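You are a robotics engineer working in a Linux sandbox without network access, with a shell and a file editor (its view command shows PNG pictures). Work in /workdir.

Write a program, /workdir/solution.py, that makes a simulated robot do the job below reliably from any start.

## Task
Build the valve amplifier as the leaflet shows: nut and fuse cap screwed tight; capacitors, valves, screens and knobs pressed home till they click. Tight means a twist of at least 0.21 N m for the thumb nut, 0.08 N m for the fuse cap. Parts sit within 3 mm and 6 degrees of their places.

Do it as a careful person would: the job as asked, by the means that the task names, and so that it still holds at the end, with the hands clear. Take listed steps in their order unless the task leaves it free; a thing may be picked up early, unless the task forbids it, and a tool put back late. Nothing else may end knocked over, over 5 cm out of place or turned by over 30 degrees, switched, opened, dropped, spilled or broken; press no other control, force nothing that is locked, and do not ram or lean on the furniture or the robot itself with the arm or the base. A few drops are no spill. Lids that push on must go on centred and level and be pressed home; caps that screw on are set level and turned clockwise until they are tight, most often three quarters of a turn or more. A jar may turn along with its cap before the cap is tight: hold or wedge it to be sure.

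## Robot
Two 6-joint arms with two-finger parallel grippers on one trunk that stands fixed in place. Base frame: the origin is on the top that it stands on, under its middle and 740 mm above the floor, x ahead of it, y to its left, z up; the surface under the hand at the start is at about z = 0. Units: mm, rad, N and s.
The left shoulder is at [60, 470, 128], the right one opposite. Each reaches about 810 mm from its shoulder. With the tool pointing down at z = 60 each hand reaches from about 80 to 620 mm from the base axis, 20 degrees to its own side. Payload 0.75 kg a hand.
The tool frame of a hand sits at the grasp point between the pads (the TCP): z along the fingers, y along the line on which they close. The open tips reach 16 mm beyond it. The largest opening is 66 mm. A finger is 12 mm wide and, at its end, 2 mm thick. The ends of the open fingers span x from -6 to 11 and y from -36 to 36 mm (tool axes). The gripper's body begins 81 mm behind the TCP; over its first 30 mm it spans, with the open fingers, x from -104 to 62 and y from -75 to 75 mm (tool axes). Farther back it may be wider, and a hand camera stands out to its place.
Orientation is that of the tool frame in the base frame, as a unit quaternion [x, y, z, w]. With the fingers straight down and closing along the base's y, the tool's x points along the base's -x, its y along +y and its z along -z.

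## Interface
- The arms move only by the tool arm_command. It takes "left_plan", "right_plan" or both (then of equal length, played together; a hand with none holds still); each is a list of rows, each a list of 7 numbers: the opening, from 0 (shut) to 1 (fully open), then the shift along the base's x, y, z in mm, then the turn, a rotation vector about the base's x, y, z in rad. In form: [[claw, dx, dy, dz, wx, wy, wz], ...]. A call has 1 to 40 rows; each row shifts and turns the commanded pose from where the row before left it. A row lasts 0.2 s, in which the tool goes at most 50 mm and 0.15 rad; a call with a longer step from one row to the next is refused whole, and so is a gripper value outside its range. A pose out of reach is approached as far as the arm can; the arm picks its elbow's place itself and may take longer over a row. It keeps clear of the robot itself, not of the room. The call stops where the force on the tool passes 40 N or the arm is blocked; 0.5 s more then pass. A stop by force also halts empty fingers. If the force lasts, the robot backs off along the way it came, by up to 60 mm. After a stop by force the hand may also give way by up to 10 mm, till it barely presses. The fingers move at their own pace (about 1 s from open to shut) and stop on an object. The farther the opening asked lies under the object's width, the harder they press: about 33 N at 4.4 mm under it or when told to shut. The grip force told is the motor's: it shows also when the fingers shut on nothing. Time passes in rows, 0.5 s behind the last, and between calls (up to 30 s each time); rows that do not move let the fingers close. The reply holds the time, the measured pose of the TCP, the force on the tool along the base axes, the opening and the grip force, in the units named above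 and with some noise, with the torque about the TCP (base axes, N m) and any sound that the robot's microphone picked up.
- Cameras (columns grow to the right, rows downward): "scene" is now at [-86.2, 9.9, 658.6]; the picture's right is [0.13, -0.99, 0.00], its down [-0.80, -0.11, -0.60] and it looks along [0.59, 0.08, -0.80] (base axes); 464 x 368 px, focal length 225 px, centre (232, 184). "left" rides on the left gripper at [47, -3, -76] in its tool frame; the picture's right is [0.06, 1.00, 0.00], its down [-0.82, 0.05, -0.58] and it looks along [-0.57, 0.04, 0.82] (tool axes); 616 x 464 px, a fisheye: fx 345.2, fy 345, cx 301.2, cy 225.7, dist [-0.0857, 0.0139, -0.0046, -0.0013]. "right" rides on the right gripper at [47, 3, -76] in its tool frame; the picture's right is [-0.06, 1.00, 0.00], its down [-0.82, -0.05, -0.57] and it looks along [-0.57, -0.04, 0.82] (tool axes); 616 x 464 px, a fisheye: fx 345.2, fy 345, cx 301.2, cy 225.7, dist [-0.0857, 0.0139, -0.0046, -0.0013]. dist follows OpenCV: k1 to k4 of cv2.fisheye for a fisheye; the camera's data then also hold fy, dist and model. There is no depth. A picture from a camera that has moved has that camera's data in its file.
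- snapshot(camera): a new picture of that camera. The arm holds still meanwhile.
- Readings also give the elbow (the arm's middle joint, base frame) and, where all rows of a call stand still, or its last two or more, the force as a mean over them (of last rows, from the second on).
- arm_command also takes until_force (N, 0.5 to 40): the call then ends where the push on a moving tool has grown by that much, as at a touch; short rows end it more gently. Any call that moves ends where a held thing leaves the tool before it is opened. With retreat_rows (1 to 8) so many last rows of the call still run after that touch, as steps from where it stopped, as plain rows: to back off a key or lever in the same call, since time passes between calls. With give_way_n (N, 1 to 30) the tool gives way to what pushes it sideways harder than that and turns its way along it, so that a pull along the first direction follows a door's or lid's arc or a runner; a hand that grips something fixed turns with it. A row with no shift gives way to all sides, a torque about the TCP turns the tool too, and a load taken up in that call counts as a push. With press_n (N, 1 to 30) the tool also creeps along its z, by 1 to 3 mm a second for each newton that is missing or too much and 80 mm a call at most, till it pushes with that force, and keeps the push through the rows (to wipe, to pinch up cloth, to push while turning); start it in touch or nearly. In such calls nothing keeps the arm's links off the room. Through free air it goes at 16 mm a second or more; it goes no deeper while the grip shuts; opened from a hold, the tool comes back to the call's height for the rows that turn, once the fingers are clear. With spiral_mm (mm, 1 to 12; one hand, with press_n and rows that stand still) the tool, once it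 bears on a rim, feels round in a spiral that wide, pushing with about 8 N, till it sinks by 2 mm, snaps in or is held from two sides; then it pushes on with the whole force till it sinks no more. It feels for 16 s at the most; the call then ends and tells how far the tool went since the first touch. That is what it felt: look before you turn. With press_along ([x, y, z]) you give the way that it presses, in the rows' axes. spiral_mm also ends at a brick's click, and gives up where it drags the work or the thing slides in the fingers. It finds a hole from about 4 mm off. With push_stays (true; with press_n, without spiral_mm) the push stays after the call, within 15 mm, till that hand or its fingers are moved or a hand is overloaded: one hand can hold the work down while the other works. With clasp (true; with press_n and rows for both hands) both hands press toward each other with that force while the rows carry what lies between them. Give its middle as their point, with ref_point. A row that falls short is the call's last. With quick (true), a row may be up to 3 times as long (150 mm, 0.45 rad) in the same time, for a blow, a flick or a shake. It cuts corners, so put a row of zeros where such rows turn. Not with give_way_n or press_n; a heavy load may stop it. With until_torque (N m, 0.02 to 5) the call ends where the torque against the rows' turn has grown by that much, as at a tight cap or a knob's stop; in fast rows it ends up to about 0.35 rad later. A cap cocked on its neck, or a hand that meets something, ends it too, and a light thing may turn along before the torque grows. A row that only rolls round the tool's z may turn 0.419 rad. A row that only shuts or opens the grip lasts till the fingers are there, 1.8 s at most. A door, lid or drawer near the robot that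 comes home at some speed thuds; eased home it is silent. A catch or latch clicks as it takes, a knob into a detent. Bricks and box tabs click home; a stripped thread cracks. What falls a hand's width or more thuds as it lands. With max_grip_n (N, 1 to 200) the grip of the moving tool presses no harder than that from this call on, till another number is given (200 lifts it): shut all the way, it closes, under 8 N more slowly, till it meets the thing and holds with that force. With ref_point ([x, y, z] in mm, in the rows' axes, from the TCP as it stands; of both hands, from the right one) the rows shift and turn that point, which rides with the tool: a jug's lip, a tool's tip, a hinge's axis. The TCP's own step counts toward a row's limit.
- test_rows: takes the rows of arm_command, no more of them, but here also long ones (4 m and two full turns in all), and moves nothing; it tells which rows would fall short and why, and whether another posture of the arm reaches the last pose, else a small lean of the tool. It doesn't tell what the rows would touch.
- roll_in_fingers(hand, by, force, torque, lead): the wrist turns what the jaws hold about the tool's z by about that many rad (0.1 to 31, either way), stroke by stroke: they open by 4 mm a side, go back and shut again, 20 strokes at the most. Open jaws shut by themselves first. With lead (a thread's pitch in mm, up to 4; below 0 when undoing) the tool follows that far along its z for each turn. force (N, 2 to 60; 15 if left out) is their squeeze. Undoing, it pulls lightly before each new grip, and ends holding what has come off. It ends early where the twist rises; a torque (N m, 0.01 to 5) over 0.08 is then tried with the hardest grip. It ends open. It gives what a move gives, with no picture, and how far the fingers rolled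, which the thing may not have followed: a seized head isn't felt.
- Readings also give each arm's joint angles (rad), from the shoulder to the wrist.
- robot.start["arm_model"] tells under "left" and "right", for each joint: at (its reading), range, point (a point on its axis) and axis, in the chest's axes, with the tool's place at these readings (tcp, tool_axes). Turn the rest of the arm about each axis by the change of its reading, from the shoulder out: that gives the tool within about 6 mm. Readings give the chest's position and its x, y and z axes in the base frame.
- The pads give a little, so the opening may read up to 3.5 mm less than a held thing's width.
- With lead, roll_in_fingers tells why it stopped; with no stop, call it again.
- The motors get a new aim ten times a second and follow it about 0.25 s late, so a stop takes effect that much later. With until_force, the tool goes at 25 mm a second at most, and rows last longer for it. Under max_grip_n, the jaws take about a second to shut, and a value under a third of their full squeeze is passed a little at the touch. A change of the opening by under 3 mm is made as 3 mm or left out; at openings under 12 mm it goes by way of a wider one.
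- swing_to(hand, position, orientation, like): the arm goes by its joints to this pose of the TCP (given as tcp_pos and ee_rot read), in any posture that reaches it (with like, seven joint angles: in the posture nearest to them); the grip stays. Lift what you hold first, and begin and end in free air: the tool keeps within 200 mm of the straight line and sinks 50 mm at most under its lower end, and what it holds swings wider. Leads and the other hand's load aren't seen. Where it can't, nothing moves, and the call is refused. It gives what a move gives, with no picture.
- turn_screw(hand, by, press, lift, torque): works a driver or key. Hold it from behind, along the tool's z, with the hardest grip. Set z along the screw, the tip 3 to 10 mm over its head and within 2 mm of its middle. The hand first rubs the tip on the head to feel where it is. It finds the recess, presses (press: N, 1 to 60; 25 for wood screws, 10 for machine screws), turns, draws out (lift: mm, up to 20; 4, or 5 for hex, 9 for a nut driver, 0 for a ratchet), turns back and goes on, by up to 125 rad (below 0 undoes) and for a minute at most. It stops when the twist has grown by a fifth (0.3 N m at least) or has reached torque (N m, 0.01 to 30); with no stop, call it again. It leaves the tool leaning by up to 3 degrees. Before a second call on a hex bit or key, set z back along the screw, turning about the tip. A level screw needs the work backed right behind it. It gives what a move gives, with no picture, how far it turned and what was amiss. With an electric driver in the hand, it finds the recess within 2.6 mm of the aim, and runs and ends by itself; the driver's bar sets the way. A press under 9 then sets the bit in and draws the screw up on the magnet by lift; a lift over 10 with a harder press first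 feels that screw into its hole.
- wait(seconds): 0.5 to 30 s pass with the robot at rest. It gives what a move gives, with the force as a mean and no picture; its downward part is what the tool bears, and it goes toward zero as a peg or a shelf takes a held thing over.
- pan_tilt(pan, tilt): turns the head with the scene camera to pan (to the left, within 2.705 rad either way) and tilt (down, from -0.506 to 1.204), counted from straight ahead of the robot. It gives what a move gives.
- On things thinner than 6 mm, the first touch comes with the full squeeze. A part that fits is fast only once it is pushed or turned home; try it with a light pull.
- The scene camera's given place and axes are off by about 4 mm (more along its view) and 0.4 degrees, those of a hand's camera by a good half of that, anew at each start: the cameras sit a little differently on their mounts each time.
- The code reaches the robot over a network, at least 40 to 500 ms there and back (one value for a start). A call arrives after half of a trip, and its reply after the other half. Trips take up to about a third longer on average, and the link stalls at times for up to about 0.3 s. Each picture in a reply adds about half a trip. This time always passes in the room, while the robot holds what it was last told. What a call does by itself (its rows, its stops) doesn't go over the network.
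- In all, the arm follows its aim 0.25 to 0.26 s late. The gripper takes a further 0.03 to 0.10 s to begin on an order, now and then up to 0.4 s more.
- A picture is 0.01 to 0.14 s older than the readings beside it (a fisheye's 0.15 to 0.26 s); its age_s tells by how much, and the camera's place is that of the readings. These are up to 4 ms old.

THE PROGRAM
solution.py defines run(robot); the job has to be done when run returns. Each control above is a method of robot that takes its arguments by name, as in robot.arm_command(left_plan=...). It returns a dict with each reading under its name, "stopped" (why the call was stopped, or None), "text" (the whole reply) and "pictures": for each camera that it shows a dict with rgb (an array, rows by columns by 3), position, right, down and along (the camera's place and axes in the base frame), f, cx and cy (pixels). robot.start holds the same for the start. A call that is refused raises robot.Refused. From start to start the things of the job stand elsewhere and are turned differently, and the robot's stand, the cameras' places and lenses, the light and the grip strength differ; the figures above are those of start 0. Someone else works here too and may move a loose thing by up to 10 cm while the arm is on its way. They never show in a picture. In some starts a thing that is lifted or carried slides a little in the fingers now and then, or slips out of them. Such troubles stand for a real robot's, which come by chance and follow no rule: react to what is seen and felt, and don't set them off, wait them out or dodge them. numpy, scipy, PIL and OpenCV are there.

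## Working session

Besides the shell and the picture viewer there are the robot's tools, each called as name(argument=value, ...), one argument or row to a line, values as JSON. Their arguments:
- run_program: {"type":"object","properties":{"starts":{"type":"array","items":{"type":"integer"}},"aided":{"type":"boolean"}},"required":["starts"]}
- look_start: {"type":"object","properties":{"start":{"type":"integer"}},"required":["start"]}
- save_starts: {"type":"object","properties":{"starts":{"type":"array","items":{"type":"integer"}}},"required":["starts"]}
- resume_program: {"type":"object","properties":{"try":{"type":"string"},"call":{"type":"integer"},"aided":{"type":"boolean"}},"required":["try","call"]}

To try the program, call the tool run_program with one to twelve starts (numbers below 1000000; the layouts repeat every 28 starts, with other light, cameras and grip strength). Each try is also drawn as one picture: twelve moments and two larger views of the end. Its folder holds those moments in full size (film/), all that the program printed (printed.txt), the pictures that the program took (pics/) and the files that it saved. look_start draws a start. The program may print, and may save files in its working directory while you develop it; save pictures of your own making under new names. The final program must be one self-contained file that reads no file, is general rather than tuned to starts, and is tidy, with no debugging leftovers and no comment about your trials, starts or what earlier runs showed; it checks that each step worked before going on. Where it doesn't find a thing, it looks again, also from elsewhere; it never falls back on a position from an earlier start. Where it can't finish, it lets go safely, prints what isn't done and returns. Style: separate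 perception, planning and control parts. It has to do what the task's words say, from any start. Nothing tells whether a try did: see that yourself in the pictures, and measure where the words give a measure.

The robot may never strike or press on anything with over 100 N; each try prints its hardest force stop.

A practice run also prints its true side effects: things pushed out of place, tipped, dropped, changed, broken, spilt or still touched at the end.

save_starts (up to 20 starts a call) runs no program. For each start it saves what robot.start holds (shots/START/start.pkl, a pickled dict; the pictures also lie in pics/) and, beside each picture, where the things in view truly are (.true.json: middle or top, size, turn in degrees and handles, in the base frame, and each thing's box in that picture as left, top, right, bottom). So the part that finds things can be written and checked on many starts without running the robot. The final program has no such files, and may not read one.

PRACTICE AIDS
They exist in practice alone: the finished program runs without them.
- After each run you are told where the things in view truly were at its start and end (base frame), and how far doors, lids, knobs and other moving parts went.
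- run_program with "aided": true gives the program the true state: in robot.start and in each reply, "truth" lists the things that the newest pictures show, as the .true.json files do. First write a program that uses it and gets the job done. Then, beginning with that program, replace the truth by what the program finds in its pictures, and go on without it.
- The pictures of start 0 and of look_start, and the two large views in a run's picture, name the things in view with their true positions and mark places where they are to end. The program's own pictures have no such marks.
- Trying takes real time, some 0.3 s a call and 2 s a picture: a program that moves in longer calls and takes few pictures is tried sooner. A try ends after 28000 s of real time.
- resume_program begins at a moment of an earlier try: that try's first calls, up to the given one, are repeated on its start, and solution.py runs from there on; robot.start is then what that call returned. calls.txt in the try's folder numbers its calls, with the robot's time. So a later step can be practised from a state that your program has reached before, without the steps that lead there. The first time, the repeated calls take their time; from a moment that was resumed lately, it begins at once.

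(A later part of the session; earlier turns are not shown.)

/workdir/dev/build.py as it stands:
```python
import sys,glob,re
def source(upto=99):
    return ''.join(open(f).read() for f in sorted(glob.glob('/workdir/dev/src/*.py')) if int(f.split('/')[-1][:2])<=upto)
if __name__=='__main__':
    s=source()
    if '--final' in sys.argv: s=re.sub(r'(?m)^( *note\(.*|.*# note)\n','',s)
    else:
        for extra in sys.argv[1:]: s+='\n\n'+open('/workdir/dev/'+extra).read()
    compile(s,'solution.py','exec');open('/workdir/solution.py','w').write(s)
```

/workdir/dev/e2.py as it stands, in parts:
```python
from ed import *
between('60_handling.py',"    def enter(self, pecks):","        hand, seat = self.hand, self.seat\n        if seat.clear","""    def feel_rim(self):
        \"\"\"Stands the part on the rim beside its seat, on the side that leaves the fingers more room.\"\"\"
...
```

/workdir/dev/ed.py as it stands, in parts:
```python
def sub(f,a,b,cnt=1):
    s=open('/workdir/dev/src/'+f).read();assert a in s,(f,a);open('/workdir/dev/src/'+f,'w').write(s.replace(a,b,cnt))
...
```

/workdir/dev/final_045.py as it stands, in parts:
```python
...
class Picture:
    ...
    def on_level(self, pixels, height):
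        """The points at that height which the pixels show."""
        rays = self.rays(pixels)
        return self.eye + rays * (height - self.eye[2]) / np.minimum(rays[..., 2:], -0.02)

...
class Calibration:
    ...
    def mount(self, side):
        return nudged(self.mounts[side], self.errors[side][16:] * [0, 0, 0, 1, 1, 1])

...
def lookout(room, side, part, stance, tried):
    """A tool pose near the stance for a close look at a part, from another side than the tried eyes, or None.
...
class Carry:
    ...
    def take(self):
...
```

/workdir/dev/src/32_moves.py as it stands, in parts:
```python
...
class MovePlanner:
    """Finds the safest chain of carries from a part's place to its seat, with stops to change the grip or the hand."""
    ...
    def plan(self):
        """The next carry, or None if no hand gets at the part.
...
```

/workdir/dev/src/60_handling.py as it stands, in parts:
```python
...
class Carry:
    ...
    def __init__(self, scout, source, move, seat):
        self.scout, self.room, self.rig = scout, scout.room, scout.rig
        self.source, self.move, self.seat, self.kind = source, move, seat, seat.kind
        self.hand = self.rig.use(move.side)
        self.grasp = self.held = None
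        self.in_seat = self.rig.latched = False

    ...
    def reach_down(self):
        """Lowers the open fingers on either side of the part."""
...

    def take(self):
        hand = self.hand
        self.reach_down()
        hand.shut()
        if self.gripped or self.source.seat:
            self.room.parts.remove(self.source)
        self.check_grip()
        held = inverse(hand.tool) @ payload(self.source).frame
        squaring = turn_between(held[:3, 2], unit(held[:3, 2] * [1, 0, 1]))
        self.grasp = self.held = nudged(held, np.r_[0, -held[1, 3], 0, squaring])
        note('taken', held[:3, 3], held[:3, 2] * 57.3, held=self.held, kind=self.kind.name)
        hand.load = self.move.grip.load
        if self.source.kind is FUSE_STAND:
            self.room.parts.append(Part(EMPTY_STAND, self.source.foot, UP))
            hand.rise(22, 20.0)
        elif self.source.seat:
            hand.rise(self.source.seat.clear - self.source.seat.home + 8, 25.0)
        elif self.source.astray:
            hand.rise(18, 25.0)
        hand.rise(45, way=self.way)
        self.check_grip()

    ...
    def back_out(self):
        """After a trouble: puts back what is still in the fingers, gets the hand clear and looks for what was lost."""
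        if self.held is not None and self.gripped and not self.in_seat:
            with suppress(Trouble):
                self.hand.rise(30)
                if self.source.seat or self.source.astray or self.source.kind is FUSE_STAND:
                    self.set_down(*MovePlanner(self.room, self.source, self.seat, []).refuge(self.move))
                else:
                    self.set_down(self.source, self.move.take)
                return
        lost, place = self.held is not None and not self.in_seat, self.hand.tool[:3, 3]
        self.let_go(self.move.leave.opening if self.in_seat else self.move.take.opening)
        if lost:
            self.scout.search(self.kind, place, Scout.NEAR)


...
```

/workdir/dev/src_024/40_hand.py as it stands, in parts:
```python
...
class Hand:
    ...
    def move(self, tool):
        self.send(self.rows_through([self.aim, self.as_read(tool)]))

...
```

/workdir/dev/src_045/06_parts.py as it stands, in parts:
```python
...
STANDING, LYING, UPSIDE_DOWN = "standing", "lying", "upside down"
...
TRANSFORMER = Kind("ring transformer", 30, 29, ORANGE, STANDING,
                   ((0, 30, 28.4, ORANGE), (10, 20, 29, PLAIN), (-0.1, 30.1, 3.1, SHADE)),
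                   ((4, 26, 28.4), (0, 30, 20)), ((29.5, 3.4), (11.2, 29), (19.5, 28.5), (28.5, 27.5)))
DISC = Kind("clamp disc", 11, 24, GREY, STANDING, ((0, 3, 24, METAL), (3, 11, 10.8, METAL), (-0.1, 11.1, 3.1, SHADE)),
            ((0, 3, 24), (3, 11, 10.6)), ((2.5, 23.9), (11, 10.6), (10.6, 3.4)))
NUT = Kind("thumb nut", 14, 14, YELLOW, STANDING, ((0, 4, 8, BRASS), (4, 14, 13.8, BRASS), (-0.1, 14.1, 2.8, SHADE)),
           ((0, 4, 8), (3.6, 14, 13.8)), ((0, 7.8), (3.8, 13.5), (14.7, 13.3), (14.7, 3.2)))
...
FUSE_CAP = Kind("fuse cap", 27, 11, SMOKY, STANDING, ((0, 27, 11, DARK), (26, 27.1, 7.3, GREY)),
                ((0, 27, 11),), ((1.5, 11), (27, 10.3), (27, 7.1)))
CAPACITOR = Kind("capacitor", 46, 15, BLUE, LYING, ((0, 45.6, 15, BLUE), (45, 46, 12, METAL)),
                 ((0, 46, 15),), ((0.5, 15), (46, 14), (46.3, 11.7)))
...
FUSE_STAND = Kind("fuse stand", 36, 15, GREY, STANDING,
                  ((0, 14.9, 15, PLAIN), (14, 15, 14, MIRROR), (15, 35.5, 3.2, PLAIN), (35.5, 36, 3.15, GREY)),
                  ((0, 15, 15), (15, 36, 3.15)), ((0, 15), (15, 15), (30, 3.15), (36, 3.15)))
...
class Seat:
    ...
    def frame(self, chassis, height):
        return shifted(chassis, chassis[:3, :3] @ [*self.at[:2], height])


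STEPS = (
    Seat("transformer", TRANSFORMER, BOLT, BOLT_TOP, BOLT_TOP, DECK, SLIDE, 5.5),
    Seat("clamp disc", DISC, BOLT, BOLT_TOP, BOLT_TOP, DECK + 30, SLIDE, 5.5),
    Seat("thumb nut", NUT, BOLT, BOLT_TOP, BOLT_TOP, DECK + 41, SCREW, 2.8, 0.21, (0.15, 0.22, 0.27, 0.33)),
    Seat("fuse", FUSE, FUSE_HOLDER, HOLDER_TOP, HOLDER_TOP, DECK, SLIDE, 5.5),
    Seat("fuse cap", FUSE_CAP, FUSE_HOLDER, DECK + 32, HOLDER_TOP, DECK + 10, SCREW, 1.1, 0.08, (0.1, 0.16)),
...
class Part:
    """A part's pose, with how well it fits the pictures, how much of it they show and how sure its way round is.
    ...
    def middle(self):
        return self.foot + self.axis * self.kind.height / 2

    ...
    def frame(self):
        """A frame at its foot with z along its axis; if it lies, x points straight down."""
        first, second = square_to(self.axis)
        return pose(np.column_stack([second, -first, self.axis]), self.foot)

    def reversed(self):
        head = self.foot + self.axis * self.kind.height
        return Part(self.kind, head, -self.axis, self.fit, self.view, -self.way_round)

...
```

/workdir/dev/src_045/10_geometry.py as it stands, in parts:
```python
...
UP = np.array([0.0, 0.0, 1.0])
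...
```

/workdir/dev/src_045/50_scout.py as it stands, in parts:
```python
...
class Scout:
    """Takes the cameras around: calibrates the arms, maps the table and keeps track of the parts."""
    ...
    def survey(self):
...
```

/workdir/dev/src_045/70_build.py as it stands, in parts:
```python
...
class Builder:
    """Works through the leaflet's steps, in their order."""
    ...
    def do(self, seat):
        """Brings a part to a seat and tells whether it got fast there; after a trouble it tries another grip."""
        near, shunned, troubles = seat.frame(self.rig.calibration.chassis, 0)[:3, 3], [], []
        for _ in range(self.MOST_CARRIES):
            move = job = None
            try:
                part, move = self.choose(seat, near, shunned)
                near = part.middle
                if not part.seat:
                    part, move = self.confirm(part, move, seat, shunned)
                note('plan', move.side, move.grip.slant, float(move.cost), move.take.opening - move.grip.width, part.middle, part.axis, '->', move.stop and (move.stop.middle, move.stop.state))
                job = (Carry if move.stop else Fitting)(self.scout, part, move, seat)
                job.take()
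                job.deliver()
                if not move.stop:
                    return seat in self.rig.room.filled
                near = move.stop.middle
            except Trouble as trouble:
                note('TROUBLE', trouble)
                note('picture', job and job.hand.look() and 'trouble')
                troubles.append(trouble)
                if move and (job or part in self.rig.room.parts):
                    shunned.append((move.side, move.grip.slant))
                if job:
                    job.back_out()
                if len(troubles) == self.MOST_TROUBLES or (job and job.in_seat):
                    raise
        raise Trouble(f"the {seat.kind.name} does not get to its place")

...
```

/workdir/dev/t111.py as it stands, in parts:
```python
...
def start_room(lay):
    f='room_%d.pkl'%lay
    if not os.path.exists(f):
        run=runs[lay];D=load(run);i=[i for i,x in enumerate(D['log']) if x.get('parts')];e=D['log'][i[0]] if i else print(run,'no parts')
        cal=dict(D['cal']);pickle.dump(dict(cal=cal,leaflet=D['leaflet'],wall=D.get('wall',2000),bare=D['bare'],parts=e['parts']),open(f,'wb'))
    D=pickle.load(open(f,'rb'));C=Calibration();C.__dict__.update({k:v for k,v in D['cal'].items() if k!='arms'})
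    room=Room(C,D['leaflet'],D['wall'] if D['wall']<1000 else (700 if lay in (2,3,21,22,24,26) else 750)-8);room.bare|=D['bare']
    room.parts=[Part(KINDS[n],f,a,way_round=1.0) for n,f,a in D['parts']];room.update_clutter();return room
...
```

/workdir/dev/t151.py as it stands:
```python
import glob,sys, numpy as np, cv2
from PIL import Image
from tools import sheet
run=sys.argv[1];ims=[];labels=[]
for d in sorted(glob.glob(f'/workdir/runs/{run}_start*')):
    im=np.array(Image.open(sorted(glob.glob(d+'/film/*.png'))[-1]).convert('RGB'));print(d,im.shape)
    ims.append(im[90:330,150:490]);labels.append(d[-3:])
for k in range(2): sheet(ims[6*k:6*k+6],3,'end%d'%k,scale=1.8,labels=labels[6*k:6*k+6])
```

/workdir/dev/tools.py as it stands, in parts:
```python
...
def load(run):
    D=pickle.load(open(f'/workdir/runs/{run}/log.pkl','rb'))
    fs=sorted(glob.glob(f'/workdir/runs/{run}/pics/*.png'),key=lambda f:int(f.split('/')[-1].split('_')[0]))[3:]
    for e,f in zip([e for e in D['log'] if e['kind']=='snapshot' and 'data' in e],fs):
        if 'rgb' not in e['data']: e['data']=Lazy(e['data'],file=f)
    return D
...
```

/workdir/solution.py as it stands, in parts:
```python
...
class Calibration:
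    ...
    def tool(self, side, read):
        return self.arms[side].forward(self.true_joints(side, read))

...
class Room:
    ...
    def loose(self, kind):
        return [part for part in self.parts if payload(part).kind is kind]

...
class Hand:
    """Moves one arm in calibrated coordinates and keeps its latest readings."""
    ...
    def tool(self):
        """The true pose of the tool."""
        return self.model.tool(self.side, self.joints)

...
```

View /workdir/v/f490.png

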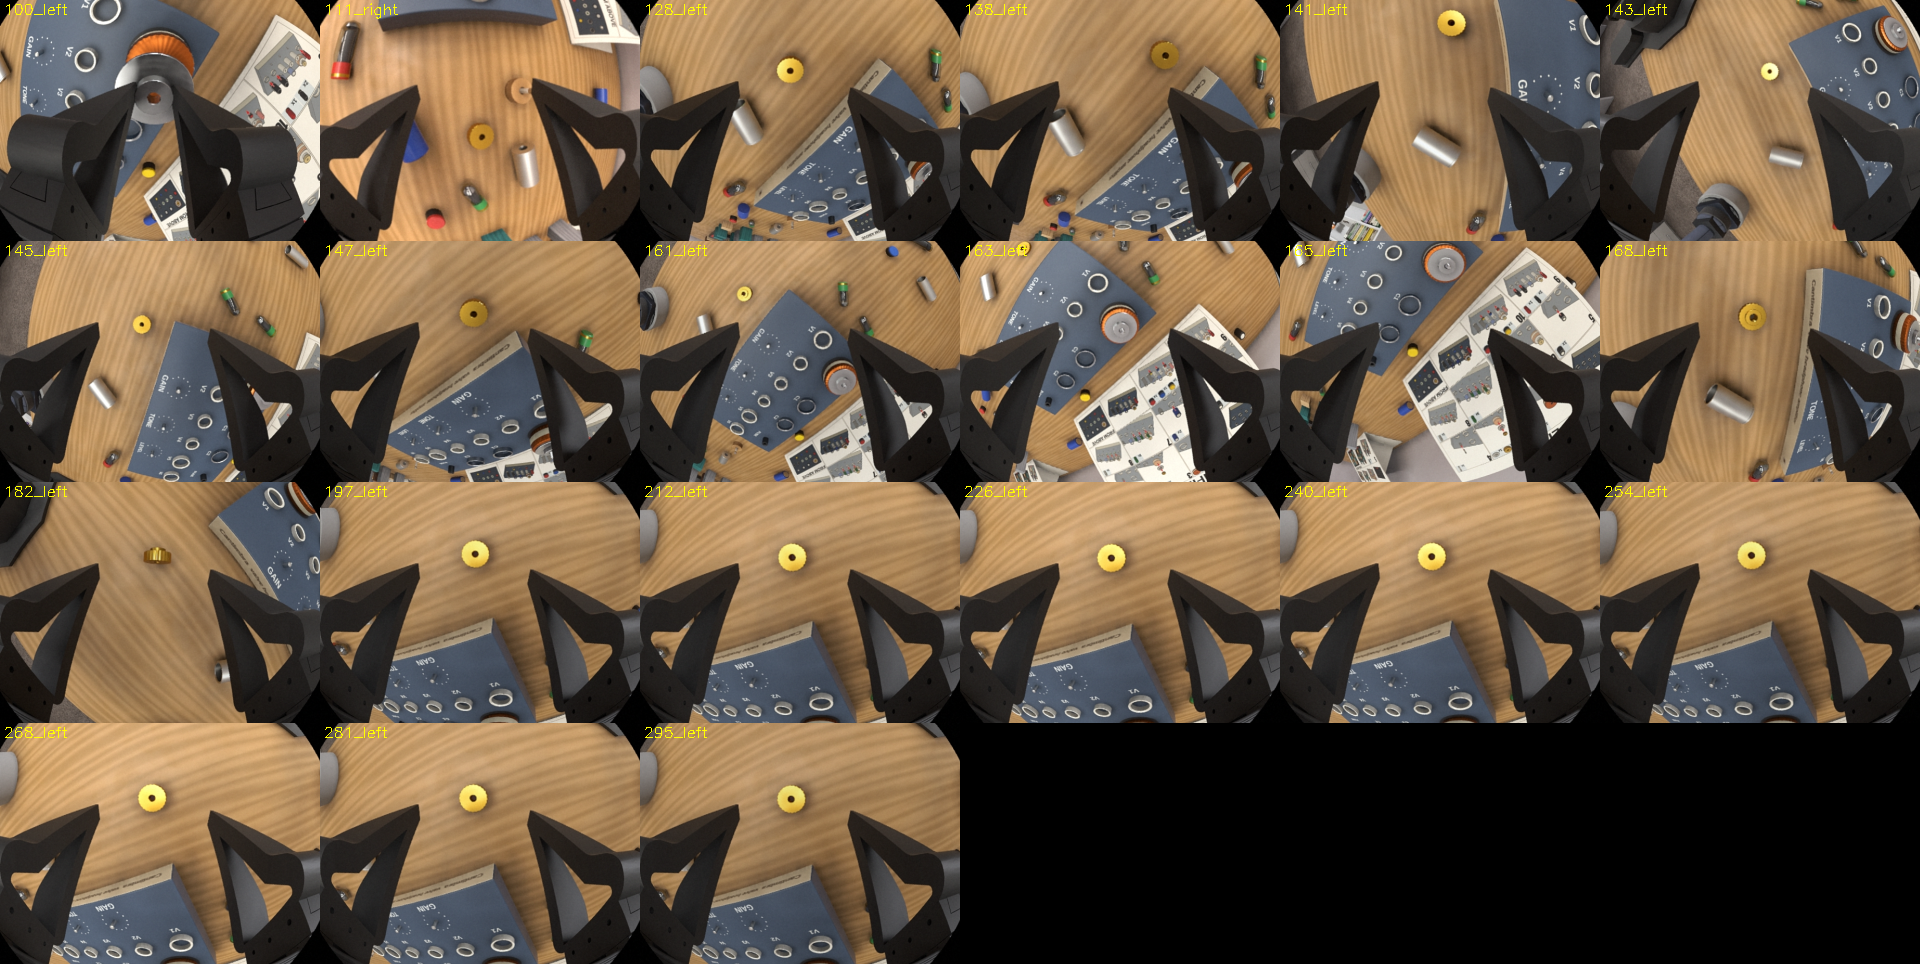

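View /workdir/v/f497.png

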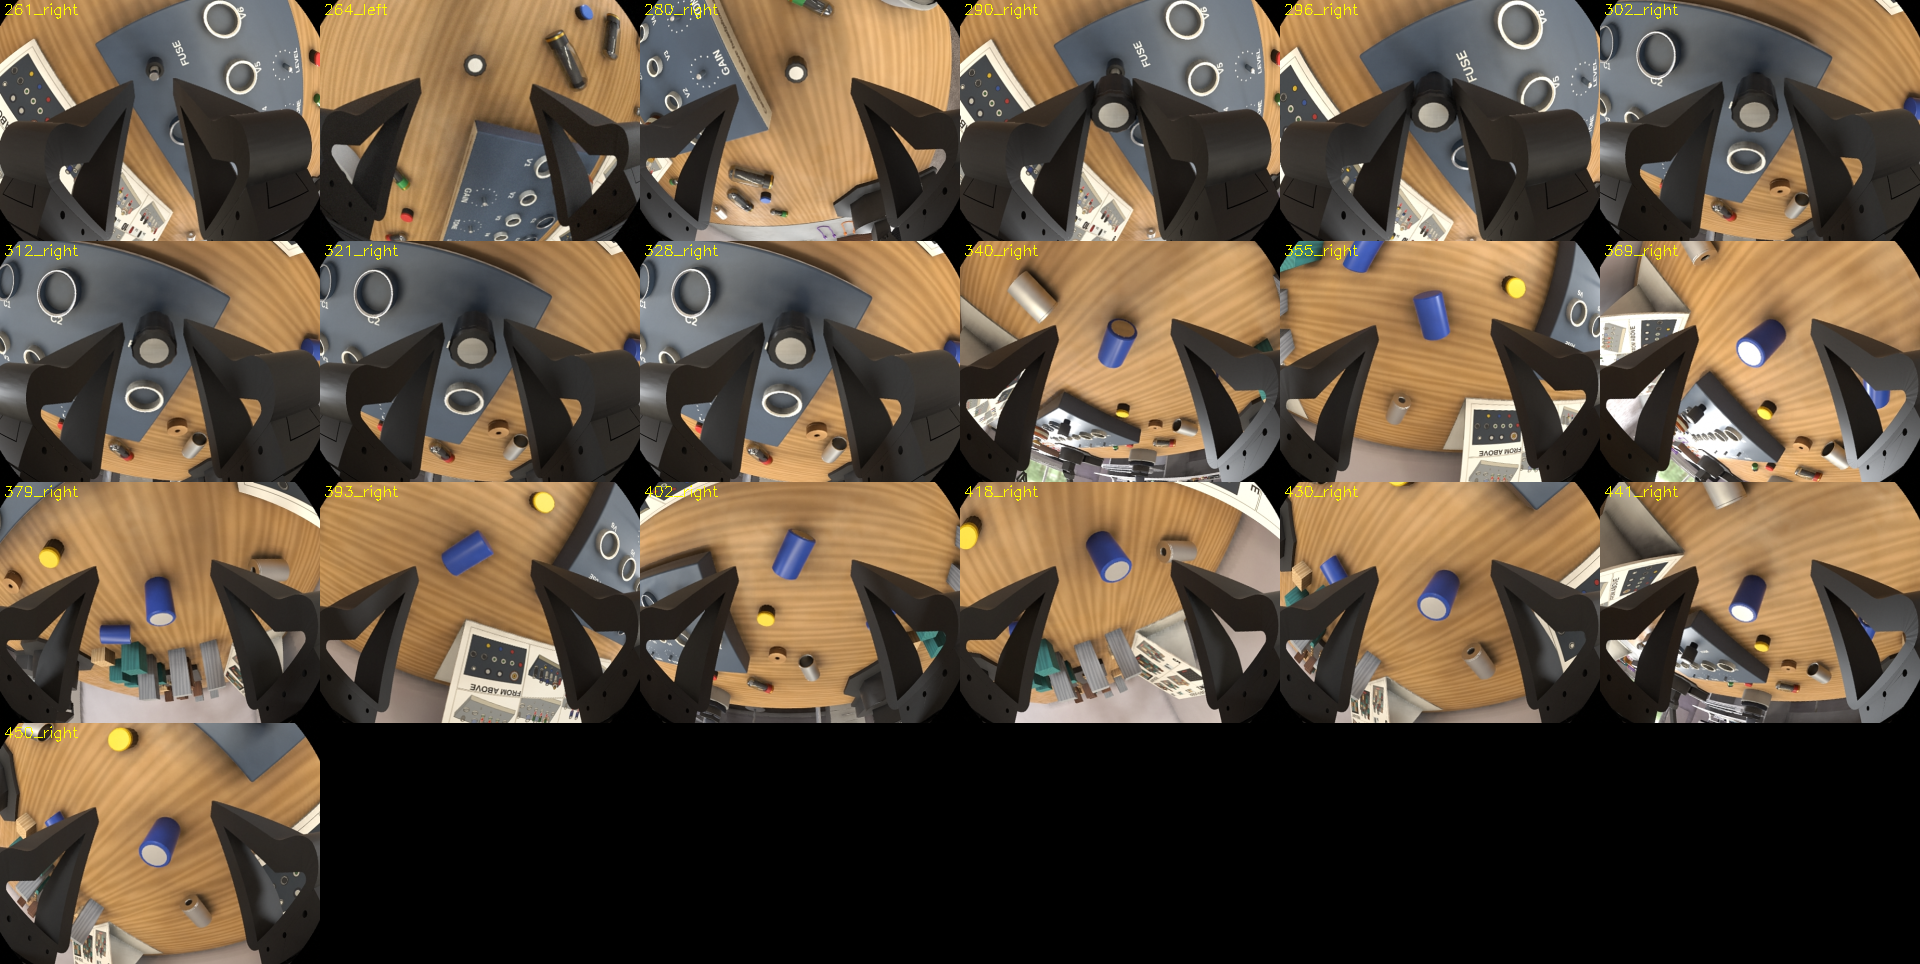

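```bash
cd /workdir/dev; sed -n 165,252p src/26_parts.py; sed -n 126,198p src/06_parts.py; sed -n 1,45p src/20_pictures.py; python3 - <<'E'
import json,numpy as np
for n in (340,355,369,379,393,402,418,430,441,450):
    d=json.load(open('/workdir/runs/045_start497/pics/%d_right.json'%n));print(n,d['position'],np.round(d['along'],2))
E
tail -n 112 ../runs/045_start497/calls.txt | awk '{printf "%s:%s%s ",$1,$2,($4=="snapshot"?"S\n":"")}'; grep -n "def picture\|def load_pic\|def pic" lib.py tools.py
```

```text
    free = picture.sees(inner) & picture.sees(outer)
    return float(np.clip(10 * contrast[free, 0], -1, 1).mean()) if free.sum() > 8 else 0.0


def way_round_by_ends(picture, tube):
    """Evidence that a lying capacitor or screen points as its axis says: its metal top mirrors the wood."""
    for sign in (1, -1):
        end = tube.middle + sign * tube.axis * tube.kind.height / 2
        facing = sign * tube.axis @ unit(picture.eye - end)
        points = end + np.array([y * np.cross(UP, tube.axis) + z * UP for y in (-9, -7, 7, 9) for z in (-3, 0, 3)])
        if facing > 0.25:
            seen = sample(looks_of(picture)[WARM], picture.project(points)).mean()
            return sign * seen * min(4 * (facing - 0.25), 1) * min(250 / np.linalg.norm(picture.eye - end), 1)
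    return 0.0


def seeds(picture, look, room):
    """Pixels in the middle of patches of a look that lie on the wood, with each patch's half width in mm."""
    looks = looks_of(picture)
    image = cv2.GaussianBlur(np.maximum(looks[look], 0), (0, 0), 1.5)
    depth = cv2.distanceTransform((image > 0.2).astype(np.uint8), cv2.DIST_L2, 3) + image
    rows, columns = np.nonzero((depth >= cv2.dilate(depth, np.ones((21, 21)))) & (image > 0.3))
    order = np.argsort(-depth[rows, columns])
    pixels = np.c_[columns, rows][order].astype(float)
    spots = picture.on_level(pixels, 15.0)
    distance = np.linalg.norm(spots - picture.eye, axis=1)
    ring = spots[:, None] + 50 * np.array([heading(a) for a in np.arange(16) * math.pi / 8])
    wood = sample(looks[WOOD], picture.project(ring)) * (room.from_furniture(ring) > 10)
    good = (wood.sum(1) > 0.5) & (distance < 450) & room.in_work_area(spots) & ~room.hidden(picture.eye, spots)
    return zip(pixels[good], (depth[rows, columns][order] * distance / picture.focal[0])[good])


def ways_to_rest(kind):
    """The ways to rest that can be told apart from afar."""
    return (STANDING, LYING) if kind in ALIKE_FROM_AFAR else (STANDING, LYING, UPSIDE_DOWN)


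def find_loose(picture, room, kinds, any_state=False):
    """Every part of these kinds that the picture seems to show on the table."""
    finds = []
    guises = [(kind, state, *kind.guise(state == STANDING)) for kind in kinds
              for state in (ways_to_rest(kind) if any_state else (kind.usually,))]
    for look in sorted({key for _, _, key, _ in guises}, key=lambda look: (look == GREY, look)):
        for pixel, half_width in seeds(picture, look, room):
            ray = picture.rays(pixel)[None]
            if any(f.fit > 0.4 and cast(f.kind, f.foot[None], f.axis[None], picture.eye, ray, 2)[0, 0] >= 0
                   for f in finds):
                continue
            for kind, state, _, pieces in (guise for guise in guises if guise[2] == look):
                size = max(radius for *_, radius, shown in pieces if shown in (look, METAL, DARK, BRASS))
                if not 0.3 * size < half_width < 1.35 * size + 2 + (state != LYING) * size * kind.height / 150:
                    continue
                start = picture.on_level(pixel, kind.radius if state == LYING else 0.85 * kind.height)
                find = fit_resting(picture, kind, state, start, None if state == LYING else 0.0,
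                                   8 + kind.height / 3 if state == LYING else 4 + size / 2)
                clear = room.from_furniture(find.core * [1, 1, 0] + UP * 15).min() > kind.radius - 3
                if find.fit > 0.15 and find.view > 0.6 and clear:
                    finds.append(find)
    return finds


def overlap(a, b):
    """How deep two parts would lie in each other."""
    apart = np.linalg.norm((a.core[:, None] - b.core)[..., :2], axis=-1).min()
    return a.kind.radius + b.kind.radius - apart


def refit(picture, part, doubt, rays=500):
    """A part fitted anew in a picture, as round as it was, with what the picture tells for that way round."""
    seen = fit_resting(picture, part.kind, part.state, part.middle, part.heading, doubt, part.level, rays)
    seen = seen if seen.axis @ part.axis >= 0 else seen.reversed()
    if seen.state == LYING and seen.kind in TUBES:
        seen.way_round = way_round_by_ends(picture, seen) * (seen.fit > 0.2)
    elif seen.state == LYING:
        seen.way_round = 5 * seen.way_round * max(seen.fit, 0)
    return seen


def seen_close(picture, part):
    """A part fitted anew in a close picture, and turned end for end if that fits better."""
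    seen = refit(picture, part, 8, 2000)
    if part.kind is NUT:
        seen.way_round = 4 * (collar_shows(picture, seen) - collar_shows(picture, seen.reversed()))
    if part.state == LYING or part.kind is NUT:
        seen.way_round = 2 * seen.way_round + min(part.way_round, 1) * (part.state == LYING)
        return seen if seen.way_round >= 0 else seen.reversed()
    if part.kind.usually == LYING or part.kind is DISC:
        other = refit(picture, part.reversed(), 8, 2000)
    One that stands loose in a seat knows that seat.
    """

    kind: Kind
    foot: np.ndarray
    axis: np.ndarray
    fit: float = 0.0
    view: float = 0.0
    way_round: float = 0.0
    seat: Seat = None

    @classmethod
    def at(cls, kind, frame):
        return cls(kind, frame[:3, 3], frame[:3, 2])

    @property
    def middle(self):
        return self.foot + self.axis * self.kind.height / 2

    @property
    def state(self):
        return STANDING if self.axis[2] > 0.7 else UPSIDE_DOWN if self.axis[2] < -0.7 else LYING

    @property
    def heading(self):
        return math.atan2(self.axis[1], self.axis[0])

    @property
    def level(self):
        """The height of what it rests on."""
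        return self.middle[2] - self.kind.radius * np.hypot(*self.axis[:2]) - self.kind.height / 2 * abs(self.axis[2])

    @property
    def astray(self):
        """Whether it has fallen onto the chassis, where it may rest at any tilt."""
        return self.level > DECK / 2 and not self.seat

    @property
    def topples(self):
        """Whether it is the disc on its edge."""
        return self.kind is DISC and self.state == LYING and not self.astray

    @property
    def top(self):
        return 2 * self.middle[2] - self.level

    @property
    def core(self):
        """Points along its axis that lie a radius or more from its ends."""
        reach = max(self.kind.height / 2 - self.kind.radius, 0)
        return self.middle + np.linspace(-1, 1, 5)[:, None] * self.axis * reach

    @property
    def frame(self):
        """A frame at its foot with z along its axis; if it lies, x points straight down."""
        first, second = square_to(self.axis)
        return pose(np.column_stack([second, -first, self.axis]), self.foot)

    def reversed(self):
        head = self.foot + self.axis * self.kind.height
        return Part(self.kind, head, -self.axis, self.fit, self.view, -self.way_round)

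    def at_rest(self):
        """How it ends up on the table once it is let go."""
        if not self.topples:
            return self
        fall = self.kind.radius * (1 - self.axis[2]) * heading(self.heading)
        return Part(self.kind, self.foot * [1, 1, 0] - fall, UP)

    def cylinders(self):
        """Rows of middle, axis, radius and half height."""
        kind = self.kind
        pieces = kind.pieces if kind in (DISC, FUSE_STAND) else [(0, kind.height, kind.radius, PLAIN)]


# =====================================================================================================
# Perception: pictures
# =====================================================================================================

FINGER_EDGES = np.array([[[9.0, 3.4, 13.5], [16.0, 17.6, -21.0]],       # front; y counts from the gripping face
                         [[7.0, -0.1, 15.7], [0.5, -0.1, 15.8]],        # tip
                         [[-2.5, 0.2, 12.3], [-22.0, 5.35, -45.0]]])    # back
FINGER_OUTLINE = np.array([[8.6, -0.1, 15.7], [-1.3, -0.1, 15.8], [-12.8, 2.9, -18.0], [-24.3, 5.9, -51.7],
                           [-30.0, 3.0, -80.0], [10.0, 45.0, -80.0], [30.0, 36.0, -51.0], [29.5, 20.0, -49.5],
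                           [16.0, 17.6, -21.0], [8.6, 2.5, 15.7]])


class Picture:
    """A camera's picture, with the camera's pose in the base frame as well as it is known."""

    def __init__(self, data, balance=1.0):
        self.rgb, self.balance = np.ascontiguousarray(data["rgb"], np.uint8), np.float32(balance)
        u, _, v = np.linalg.svd(np.column_stack([data["right"], data["down"], data["along"]]))
        self.place = pose(u @ v, data["position"])
        self.taken = None
        self.focal = np.array([data["f"], data.get("fy", data["f"])], float)
        self.centre = np.array([data["cx"], data["cy"]], float)
        self.lens = np.array(data["dist"], float) if data.get("model") == "fisheye" else None
        self.blocked = np.zeros(self.rgb.shape[:2], np.uint8)
        if self.lens is not None:
            self.blocked[:] = 1
            cv2.circle(self.blocked, tuple(self.centre.astype(int)), int(0.885 * self.focal[0]), 0, -1)

    @property
    def eye(self):
        return self.place[:3, 3]

    @property
    @lru_cache(maxsize=1)
    def smooth(self):
        return cv2.GaussianBlur(self.rgb.astype(np.float32) * self.balance, (0, 0), 0.8) + 8

    @cached_property
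    def margin(self):
        """The blocked pixels, with those near them and near the border."""
        return cv2.dilate(self.blocked, np.ones((41, 41)), borderType=cv2.BORDER_CONSTANT, borderValue=1)

    def bent(self, angle):
340 [475.7, -461.6, 148.9] [-0.31  0.68 -0.66]
355 [285.4, -307.2, 190.3] [ 0.6   0.06 -0.79]
369 [383.1, -427.6, 152.9] [-0.02  0.74 -0.67]
379 [415.4, -165.9, 142.3] [-0.22 -0.75 -0.63]
393 [324.4, -279.2, 190.1] [ 0.57  0.19 -0.8 ]
402 [451.0, -273.1, 192.1] [-0.54  0.09 -0.83]
418 [372.2, -173.7, 148.6] [ 0.2  -0.82 -0.54]
430 [371.8, -180.9, 159.3] [ 0.2  -0.63 -0.75]
441 [484.9, -392.7, 157.5] [-0.42  0.59 -0.69]
450 [356.9, -162.6, 159.4] [ 0.19 -0.63 -0.75]
299:726.2 300:728.5 301:730.2 302:731.8 303:733.2 304:738.0 305:739.6 306:741.6 307:742.9 308:744.3 309:745.7 310:747.4 311:750.4 312:750.4S
 313:754.8 314:756.2 315:759.0 316:760.6 317:762.2 318:763.7 319:768.8 320:770.4 321:772.2 322:773.6 323:775.2 324:784.3 325:784.4S
 326:793.7 327:795.1 328:797.5 329:799.1 330:800.9 331:802.5 332:803.9 333:807.6 334:807.7S
 335:812.2 336:813.6 337:816.1 338:817.7 339:819.3 340:820.7 341:828.2 342:829.9 343:832.6 344:834.0 345:835.6 346:840.9 347:841.0S
 348:846.0 349:847.5 350:850.4 351:852.0 352:853.4 353:854.9 354:856.3 355:863.8 356:863.9S
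 357:869.1 358:870.5 359:873.3 360:874.7 361:876.7 362:878.2 363:884.1 364:885.8 365:887.3 366:888.8 367:890.1 368:891.5 369:893.2 370:898.4 371:898.5S
 372:903.6 373:905.0 374:906.4 375:907.9 376:909.3 377:911.8 378:913.4 379:915.2 380:916.8 381:918.2 382:922.5 383:922.5S
 384:926.0 385:927.4 386:928.9 387:931.2 388:932.8 389:934.6 390:936.2 391:937.6 392:945.9 393:946.0S
 394:950.5 395:951.9 396:954.3 397:955.9 398:957.7 399:959.3 400:960.7 401:968.5 402:968.6S
 403:972.8 404:974.2 405:976.6 406:978.2 407:980.0 408:981.6 409:983.1 410:985.7 
```

```bash
cd /workdir/dev; cat > t156.py <<'E'
from t111 import *
room=start_room(14);room.filled=list(STEPS[:2]);room.parts=[p for p in room.parts if p.kind not in (TRANSFORMER,DISC,NUT)]
part=Part(NUT,np.array([178,221,0.]),UP);room.parts.append(part)
for sh in ([],[('left',0)],[('left',0)]*2):
    m=MovePlanner(room,part,STEPS[2],sh,'left').plan();print(sh,m.side,m.grip.slant,round(m.cost),m.stop and m.stop.middle)
E
OMP_NUM_THREADS=1 python3 t156.py; sed -n '/^def session/,/^def /p' lib.py | cut -c1-260
```

```text
[] left 0 0 None
[('left', 0)] left 0 12 None
[('left', 0), ('left', 0)] left 10 15 [180. 220.   7.]
def session(run):
    D=load(run);C=Calibration();C.__dict__.update({k:v for k,v in D['cal'].items() if k!='arms'})
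    room=Room(C,D['leaflet'],D.get('wall',2000));pics=[]
    for i,e in enumerate(D['log']):
        if 'joints' in e:
            T=C.tool(e['side'],e['joints']);P=Picture(e['data'],T@C.mount(e['side']),e.get('balance',1.0));P.block_fingers(T,e['gap']);P.taken=e['side'],e['joints'],e['gap'];P.tag=e['tag'];P.index=i+1;P.tool=T;pics.append(P)
    return D,C,room,pics
RUNS=['008_start0','008_start12','008_start25']+['009_start%d'%s for s in (1,15,22,9,18,23,27,2,19,7)]
NAMES={'ring transformer':TRANSFORMER,'clamp disc':DISC,'fuse':FUSE_STAND,'thumb nut':NUT,'blue capacitor':CAPACITOR,'red rectifier valve':RED_VALVE,'large black valve':BLACK_VALVE,'small green valve':GREEN_VALVE,'valve screen':SCREEN,'red knob':RED_KNOB,'blue
def true_parts(s): return [(NAMES[t['name']],np.array(t['centre'],float)) for t in truth(s) if t['name'] in NAMES]
```

```bash
cd /workdir/dev; sed -n 251,258p src/26_parts.py; grep -n "^CAPACITOR" -A3 src/06_parts.py; grep -n "def looks_of" -A32 src/2[046]*.py -h | cut -c1-150; grep -n "def white_balance" -A10 -h src/*.py; cat > t157.py <<'E'
from t111 import *
import json,sys
room=start_room(21);room.filled=list(STEPS[:5]);room.parts=[p for p in room.parts if p.kind not in (TRANSFORMER,DISC,NUT,FUSE_STAND,FUSE_CAP) and not (p.kind is CAPACITOR and p.middle[0]>380)]
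import build
ns={};src=open('/workdir/dev/final_045.py').read();exec(src,ns)
px={369:(1761-1600,343-241),379:(159,601-482),418:(1108-960,556-482),430:(1438-1280,594-482),441:(1747-1600,598-482),450:(160,842-723)}
for n,(u,v) in px.items():
    d=json.load(open('/workdir/runs/045_start497/pics/%d_right.json'%n));d['rgb']=cv2.imread('/workdir/runs/045_start497/pics/%d_right.png'%n)[...,::-1]
    P=ns['Picture'](d);mid=P.on_level(np.array([u,v])/.52,23.0)
    table=mid*[1,1,0]+np.stack(np.meshgrid(np.arange(-70,70,4.),np.arange(-70,70,4.),[0]),-1).reshape(-1,3)
    P=ns['Picture'](d,ns['white_balance'](P,table))
    part=ns['Part'](ns['CAPACITOR'],mid*[1,1,0],UP,way_round=1.0)
    a=ns['refit'](P,part,8,2000);b=ns['refit'](P,part.reversed(),8,2000);s=ns['seen_close'](P,part)
    print(n,mid.round(),'standing %.2f'%a.fit,a.middle.round(1),'upside %.2f'%b.fit,b.middle.round(1),'->',s.state)
for ax in (UP,-UP):
    part=Part(CAPACITOR,np.array([393,-263,23.])-23*ax,ax);room.parts.append(part);sh=[]
    for k in range(3):
        m=MovePlanner(room,part,STEPS[5],sh,'right').plan();sh.append((m.side,m.grip.slant));T=lookout(room,m.side,part,m.take.tool,[]);cam=T@room.calibration.mount(m.side)
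        print(part.state,m.side,m.grip.slant,round(m.cost),m.stop and (m.stop.middle,m.stop.state),'cam',cam[:3,3].round(),cam[:3,2].round(2),'open',m.take.opening)
    room.parts.remove(part)
E
OMP_NUM_THREADS=1 timeout 100 python3 t157.py
```

```text
    if part.kind.usually == LYING or part.kind is DISC:
        other = refit(picture, part.reversed(), 8, 2000)
        return other if other.fit > seen.fit + 0.05 * (part.kind is DISC) else seen
    return seen


def averaged(find, fits, eyes):
    """One pose from a find's fits in several pictures; it fits the worse the less they agree."""
59:CAPACITOR = Kind("capacitor", 46, 15, BLUE, LYING, ((0, 45.6, 15, BLUE), (45, 46, 12, METAL)),
60-                 ((0, 46, 15),), ((0.5, 15), (46, 14), (46.3, 11.7)))
61-SCREEN = Kind("valve screen", 52, 14.5, GREY, LYING,
62-              ((0, 52, 14.5, METAL), (-0.1, 1, 12.5, DARK), (51, 52.1, 4.5, DARK)),
27:def looks_of(picture):
28-    """For each look, an image that runs from -1 (unlike it) to 1 (like it); 0 where the view is blocked."""
29-    warm, green, light = np.moveaxis(against_wood(picture), -1, 0)
30-    bright = np.clip(light, 0, 1)
31-    looks = np.zeros((GLASS + 1,) + warm.shape, np.float32)
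32-
33-    def define(look, *margins):
34-        looks[look] = np.clip(np.min(margins, 0), -1, 1) * (picture.blocked == 0)
35-
36-    define(WARM, (warm + light + 0.72) * 2.5)
37-    define(WOOD, (0.17 - np.abs(warm)) * 10, (0.08 - np.abs(green)) * 20, (light + 0.8) * 4)
38-    define(BLUE, (-0.255 - green - 0.15 * warm + 0.5 * np.clip(-0.9 - warm, 0, 0.3)) * 9, (-0.4 - warm) * 4)
39-    define(GREEN, (green - 0.15) * 7, (-0.05 - warm) * 4)
40-    define(RED, (-0.17 - green) * 7, (warm + 0.3) * 4)
41-    define(GREENISH, (green - 0.03) * 9)
42-    define(REDDISH, (-0.04 - green) * 9)
43-    define(ORANGE, (warm - 0.25 + 0.6 * bright) * 3.5, (0.17 - green) * 12, (green + 0.15) * 10)
44-    define(YELLOW, (green + 0.08 * np.clip(warm, 0, 1) - 0.13 + 0.1 * bright) * 9, (warm + 0.8 * bright + 0.05) * 4)
45-    define(GREY, (-0.23 - warm) * 5, (light + 1.5 * np.minimum(warm + 0.55, 0) + 0.33) * 4, (0.08 - green) * 12,
46-           (green + 0.17) * 15)
47-    define(BRASS, (light - 0.25) * 4, (-0.1 - warm) * 5, np.minimum((green + 0.08) * 15, 0.6))
48-    define(BAND, np.maximum((green - 0.035) * 14, -0.2), np.maximum((warm + 0.35) * 4, -0.2))
49-    define(LIT, (light + 0.6) * 2.5)
50-    define(SHADE, (-0.35 - light) * 2.5)
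51-    define(SMOKY, (-0.2 - warm) * 6, (warm + 0.74) * 8, (0.1 - green) * 12, (green + 0.19) * 15,
52-           1.1 - 2.5 * np.clip(light, 0, 0.6))
53-    define(DARK, (-0.66 - light - 0.8 * warm) * 3, (warm - light + 0.27) * 4, (0.1 - green) * 10, (green + 0.17) * 15)
54-    define(SILVER, (-0.3 - warm) * 5, (warm + 1.0) * 6, (0.1 - green) * 12, (green + 0.2) * 15)
55-    define(SMOKY, np.maximum(looks[SMOKY], looks[DARK]))
56-    define(BRASS, np.maximum(looks[BRASS], looks[YELLOW]))
57-    define(MIRROR, -np.maximum(np.maximum(looks[BLUE], 0.5 * looks[DARK]), 0))
58-    return looks
59-
115:def white_balance(picture, points):
116-    """Colour gains that bring the wood, which shows at most of these points, to its usual tone."""
117-    points = points[picture.sees(points)]
118-    tint = np.percentile(sample(blueness(picture), picture.project(points)), 35) + 0.67 if len(points) > 10 else 0.0
119-    return np.exp(tint * np.array([0.55, 0, -0.55]))
120-
121-
122-class Scan:
123-    """Short lines across the edges that a model predicts, on which the real edges are looked for."""
124-
125-    STEP = 0.25
369 [ 387. -304.   23.] standing 0.94 [ 387.5 -306.4   23. ] upside 0.45 [ 387.3 -307.    23. ] -> standing
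379 [ 375. -313.   23.] standing 0.82 [ 374. -313.   23.] upside 0.61 [ 374.8 -313.    23. ] -> standing
418 [ 417. -287.   23.] standing 0.80 [ 415.6 -287.1   23. ] upside 0.54 [ 416.1 -286.2   23. ] -> standing
430 [ 405. -290.   23.] standing 0.92 [ 405.7 -288.3   23. ] upside 0.43 [ 406.  -287.7   23. ] -> standing
441 [ 410. -269.   23.] standing 0.85 [ 409.3 -269.8   23. ] upside 0.40 [ 409.3 -270.3   23. ] -> standing
450 [ 396. -277.   23.] standing 0.91 [ 394.6 -275.8   23. ] upside 0.46 [ 395.5 -275.5   23. ] -> standing
standing right 0 1 None cam [ 336. -291.  194.] [ 0.52  0.26 -0.82] open 46.0
standing right -10 3 None cam [ 330. -310.  188.] [ 0.58  0.21 -0.79] open 46.0
standing right 10 4 None cam [ 346. -252.  199.] [ 0.43  0.12 -0.89] open 46.0
upside down right -142 35 (array([ 380., -300.,   15.]), 'lying') cam [ 414. -271.  212.] [-0.04  0.12 -0.99] open 46.0
upside down right 128 35 (array([ 420., -300.,   15.]), 'lying') cam [ 449. -304.  200.] [-0.39  0.22 -0.89] open 46.0
upside down right -142 47 (array([ 380., -300.,   15.]), 'lying') cam [ 414. -271.  212.] [-0.04  0.12 -0.99] open 46.0
```

```bash
cd /workdir/dev; python3 - <<'E'
from ed import *
sub('70_build.py','''                near = move.stop.middle
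''','''                near, shunned = move.stop.middle, []
''')
sub('60_handling.py','self.in_seat = self.rig.latched = False','self.in_seat = self.missed = self.rig.latched = False')
sub('60_handling.py','''    def take(self):
        hand = self.hand
        self.reach_down()
        hand.shut()
        if self.gripped or self.source.seat:
''','''    def take(self):
        """Grips the part and lifts it; a long one that the fingers miss may rest otherwise, and counts as lost."""
        hand = self.hand
        self.reach_down()
        hand.shut()
        self.missed = not (self.gripped or self.source.seat or self.source.astray) and self.kind.usually == LYING
        if self.gripped or self.source.seat or self.missed:
''')
sub('60_handling.py','lost, place = self.held is not None and not self.in_seat, self.hand.tool[:3, 3]','lost, place = self.missed or (self.held is not None and not self.in_seat), self.hand.tool[:3, 3]')
E
sed -n '/    def search/,/    def inspect/p' src/50_scout.py | head -50; grep -n "LYING" src/06_parts.py | cut -c1-90; grep -n "\.take()" src/*.py
python3 build.py --final; python3 lint.py; cp ../solution.py final_046.py; diff final_045.py final_046.py | grep -c '^>'
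cat >> ../solution.py <<'E'


_run = run


def run(robot):
    if "truth" not in robot.start:
        return _run(robot)
    builder = Builder(robot)
    builder.scout.survey()
    room, seat, inspect, shut, state = builder.rig.room, STEPS[5], Scout.inspect, Hand.shut, {"miss": True}
    first = min(room.loose(CAPACITOR), key=lambda p: np.linalg.norm(p.middle - seat.frame(room.calibration.chassis, 0)[:3, 3]))
    def miss(hand):
        if state["miss"] and state.get("carried"):
            state["miss"] = False
            print("exercise: the grip misses")
        else:
            shut(hand)
    def look(scout, part, move):
        part = inspect(scout, part, move)
        print("sees", part.kind.name, part.state, part.middle.round(), round(float(part.fit), 2))
        if not state["miss"]:
            raise StopIteration
        state["carried"] = state.get("carried") or part.state == STANDING
        return part
    Hand.shut, Scout.inspect = miss, look
    try:
        builder.do(seat)
    except StopIteration:
        print("booked", [(p.state, p.middle.round()) for p in room.loose(CAPACITOR)])
    except Trouble as trouble:
        print("trouble", trouble)
E
python3 -m py_compile ../solution.py
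```

```text
    def search(self, kind, near, radius):
        """Looks around a place anew and books a part of this kind that shows on the table or the deck there."""
        spots = self.spots[np.linalg.norm((self.spots - near)[:, :2], axis=1) < radius]
        unseen, pictures = np.ones(len(spots), bool), []
        for side in sorted(SIDES, key=lambda side: np.linalg.norm(self.model.arms[side].shoulder - near)):
            hand, views = self.rig.hands[side], self.views[side]
            hand.claw = 1.0
            views.refresh()
            cover = views.coverage(spots)
            for _ in range(10):
                index = views.for_table(cover[:, unseen], hand.posture)
                if index is None:
                    break
                pictures.append(self.view(self.rig.use(side), index))
                unseen &= ~cover[index]
        if kind is FUSE and not self.room.loose(EMPTY_STAND):
            kind = FUSE_STAND
        found = take_stock(pictures, self.room, {kind: 1}, self.room.parts, any_state=kind is not FUSE_STAND)
        if kind is not FUSE_STAND:
            found = sorted(found + find_fallen(pictures, self.room, kind), key=lambda part: -part.fit)[:1]
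        note('search', kind.name, radius, [(f.middle, f.state, round(f.fit, 2)) for f in found])
        self.book(found, pictures)

    def inspect(self, part, move):
4:STANDING, LYING, UPSIDE_DOWN = "standing", "lying", "upside down"
32:    return Kind(name, height, radius, colour, LYING,
59:CAPACITOR = Kind("capacitor", 46, 15, BLUE, LYING, ((0, 45.6, 15, BLUE), (45, 46, 12, M
61:SCREEN = Kind("valve screen", 52, 14.5, GREY, LYING,
147:        return STANDING if self.axis[2] > 0.7 else UPSIDE_DOWN if self.axis[2] < -0.7 
166:        return self.kind is DISC and self.state == LYING and not self.astray
src/70_build.py:52:                job.take()
unused refit 789 {'place'}
6
```

run_program(
  starts=[497,490],
  aided=true,
)

```text
start 497: the program ran to its end; ended at 190 s after 78 calls; force stops 0; side effects: none; picture: runs/046_start497/film.png
truly, at the start (base frame, mm): amplifier chassis middle [297.0, -12.0, 46.0], turned -89.0 degrees; ring transformer middle [378.0, 218.0, 15.0], turned -110.0 degrees; clamp disc middle [173.0, 327.0, 6.0], turned 19.0 degrees; fuse middle [214.0, -226.0, 20.0], turned -93.0 degrees; thumb nut middle [409.0, -281.0, 7.0], turned 2.0 degrees; blue capacitor middle [293.0, -386.0, 15.0], turned -112.0 degrees; blue capacitor middle [419.0, -345.0, 15.0], turned 26.0 degrees; red rectifier valve middle [104.0, -170.0, 13.0], turned -134.0 degrees; large black valve middle [355.0, 333.0, 16.0], turned 92.0 degrees; large black valve middle [281.0, 251.0, 16.0], turned 143.0 degrees; small green valve middle [299.0, 424.0, 10.0], turned 132.0 degrees; valve screen middle [177.0, -279.0, 15.0], turned 13.0 degrees; small green valve middle [108.0, 32.0, 10.0], turned -46.0 degrees; valve screen middle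 [479.0, 406.0, 15.0], turned 75.0 degrees; small green valve middle [530.0, 255.0, 10.0], turned 6.0 degrees; valve screen middle [520.0, -329.0, 15.0], turned -13.0 degrees
truly, at the end (base frame, mm): amplifier chassis middle [297.0, -12.0, 46.0], turned -89.0 degrees; ring transformer middle [378.0, 218.0, 15.0], turned -110.0 degrees; clamp disc middle [173.0, 327.0, 6.0], turned 19.0 degrees; fuse middle [214.0, -226.0, 20.0], turned -93.0 degrees; thumb nut middle [409.0, -281.0, 7.0], turned 2.0 degrees; blue capacitor middle [293.0, -386.0, 15.0], turned -112.0 degrees; blue capacitor middle [304.0, -303.0, 23.0], turned 30.0 degrees; red rectifier valve middle [104.0, -170.0, 13.0], turned -134.0 degrees; large black valve middle [355.0, 333.0, 16.0], turned 92.0 degrees; large black valve middle [281.0, 251.0, 16.0], turned 143.0 degrees; small green valve middle [299.0, 424.0, 10.0], turned 132.0 degrees; valve screen middle [177.0, -279.0, 15.0], turned 13.0 degrees; small green valve middle [108.0, 32.0, 10.0], turned -46.0 degrees; valve screen middle [479.0, 406.0, 15.0], turned 75.0 degrees; small green valve middle [530.0, 255.0, 10.0], turned 6.0 degrees; valve screen middle [520.0, -329.0, 15.0], turned -13.0 degrees
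sees capacitor lying [ 415. -342.   15.] 0.68
sees capacitor standing [ 300. -300.   23.] 0.84
exercise: the grip misses
sees capacitor standing [ 299. -300.   23.] 0.86
booked [('lying', array([ 289., -382.,   15.])), ('standing', array([ 299., -300.,   23.]))]

start 490: the program ran to its end; ended at 212 s after 79 calls; force stops 0; side effects: none; picture: runs/046_start490/film.png
truly, at the start (base frame, mm): amplifier chassis middle [348.0, 50.0, 46.0], turned -90.0 degrees; ring transformer middle [364.0, 343.0, 15.0], turned -96.0 degrees; clamp disc middle [169.0, 210.0, 6.0], turned 141.0 degrees; fuse middle [390.0, -196.0, 20.0], turned -90.0 degrees; thumb nut middle [335.0, -237.0, 7.0], turned 111.0 degrees; blue capacitor middle [259.0, -216.0, 15.0], turned 16.0 degrees; blue capacitor middle [580.0, -233.0, 15.0], turned -8.0 degrees; red rectifier valve middle [206.0, -119.0, 13.0], turned -105.0 degrees; large black valve middle [256.0, 467.0, 16.0], turned 168.0 degrees; large black valve middle [357.0, 512.0, 16.0], turned 33.0 degrees; small green valve middle [324.0, 266.0, 10.0], turned 135.0 degrees; valve screen middle [164.0, 56.0, 15.0], turned 141.0 degrees; small green valve middle [316.0, -311.0, 10.0], turned -69.0 degrees; valve screen middle [447.0, 434.0, 15.0], turned 177.0 degrees; small green valve middle [397.0, 255.0, 10.0], turned -17.0 degrees; valve screen middle [389.0, -289.0, 15.0], turned -81.0 degrees
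truly, at the end (base frame, mm): amplifier chassis middle [348.0, 50.0, 46.0], turned -90.0 degrees; ring transformer middle [364.0, 343.0, 15.0], turned -96.0 degrees; clamp disc middle [169.0, 210.0, 6.0], turned 141.0 degrees; fuse middle [390.0, -196.0, 20.0], turned -90.0 degrees; thumb nut middle [335.0, -237.0, 7.0], turned 111.0 degrees; blue capacitor middle [95.0, 144.0, 23.0], turned -26.0 degrees; blue capacitor middle [580.0, -233.0, 15.0], turned -8.0 degrees; red rectifier valve middle [206.0, -119.0, 13.0], turned -105.0 degrees; large black valve middle [256.0, 467.0, 16.0], turned 168.0 degrees; small green valve middle [324.0, 266.0, 10.0], turned 135.0 degrees; valve screen middle [164.0, 56.0, 15.0], turned 141.0 degrees; small green valve middle [316.0, -311.0, 10.0], turned -69.0 degrees; valve screen middle [447.0, 434.0, 15.0], turned 177.0 degrees; small green valve middle [397.0, 255.0, 10.0], turned -17.0 degrees; valve screen middle [389.0, -289.0, 15.0], turned -81.0 degrees; red knob middle [262.0, -330.0, 10.0], turned 101.0 degrees
sees capacitor lying [ 264. -217.   15.] 0.95
sees capacitor standing [ 99. 142.  23.] 0.84
exercise: the grip misses
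sees capacitor standing [ 99. 143.  23.] 0.85
booked [('lying', array([ 584., -233.,   15.])), ('standing', array([ 99., 143.,  23.]))]
```

```bash
cd /workdir/dev; cp final_046.py ../solution.py; python3 t151.py 045 | tail -1
```

```text
/workdir/runs/045_start501 (400, 640, 3)
```

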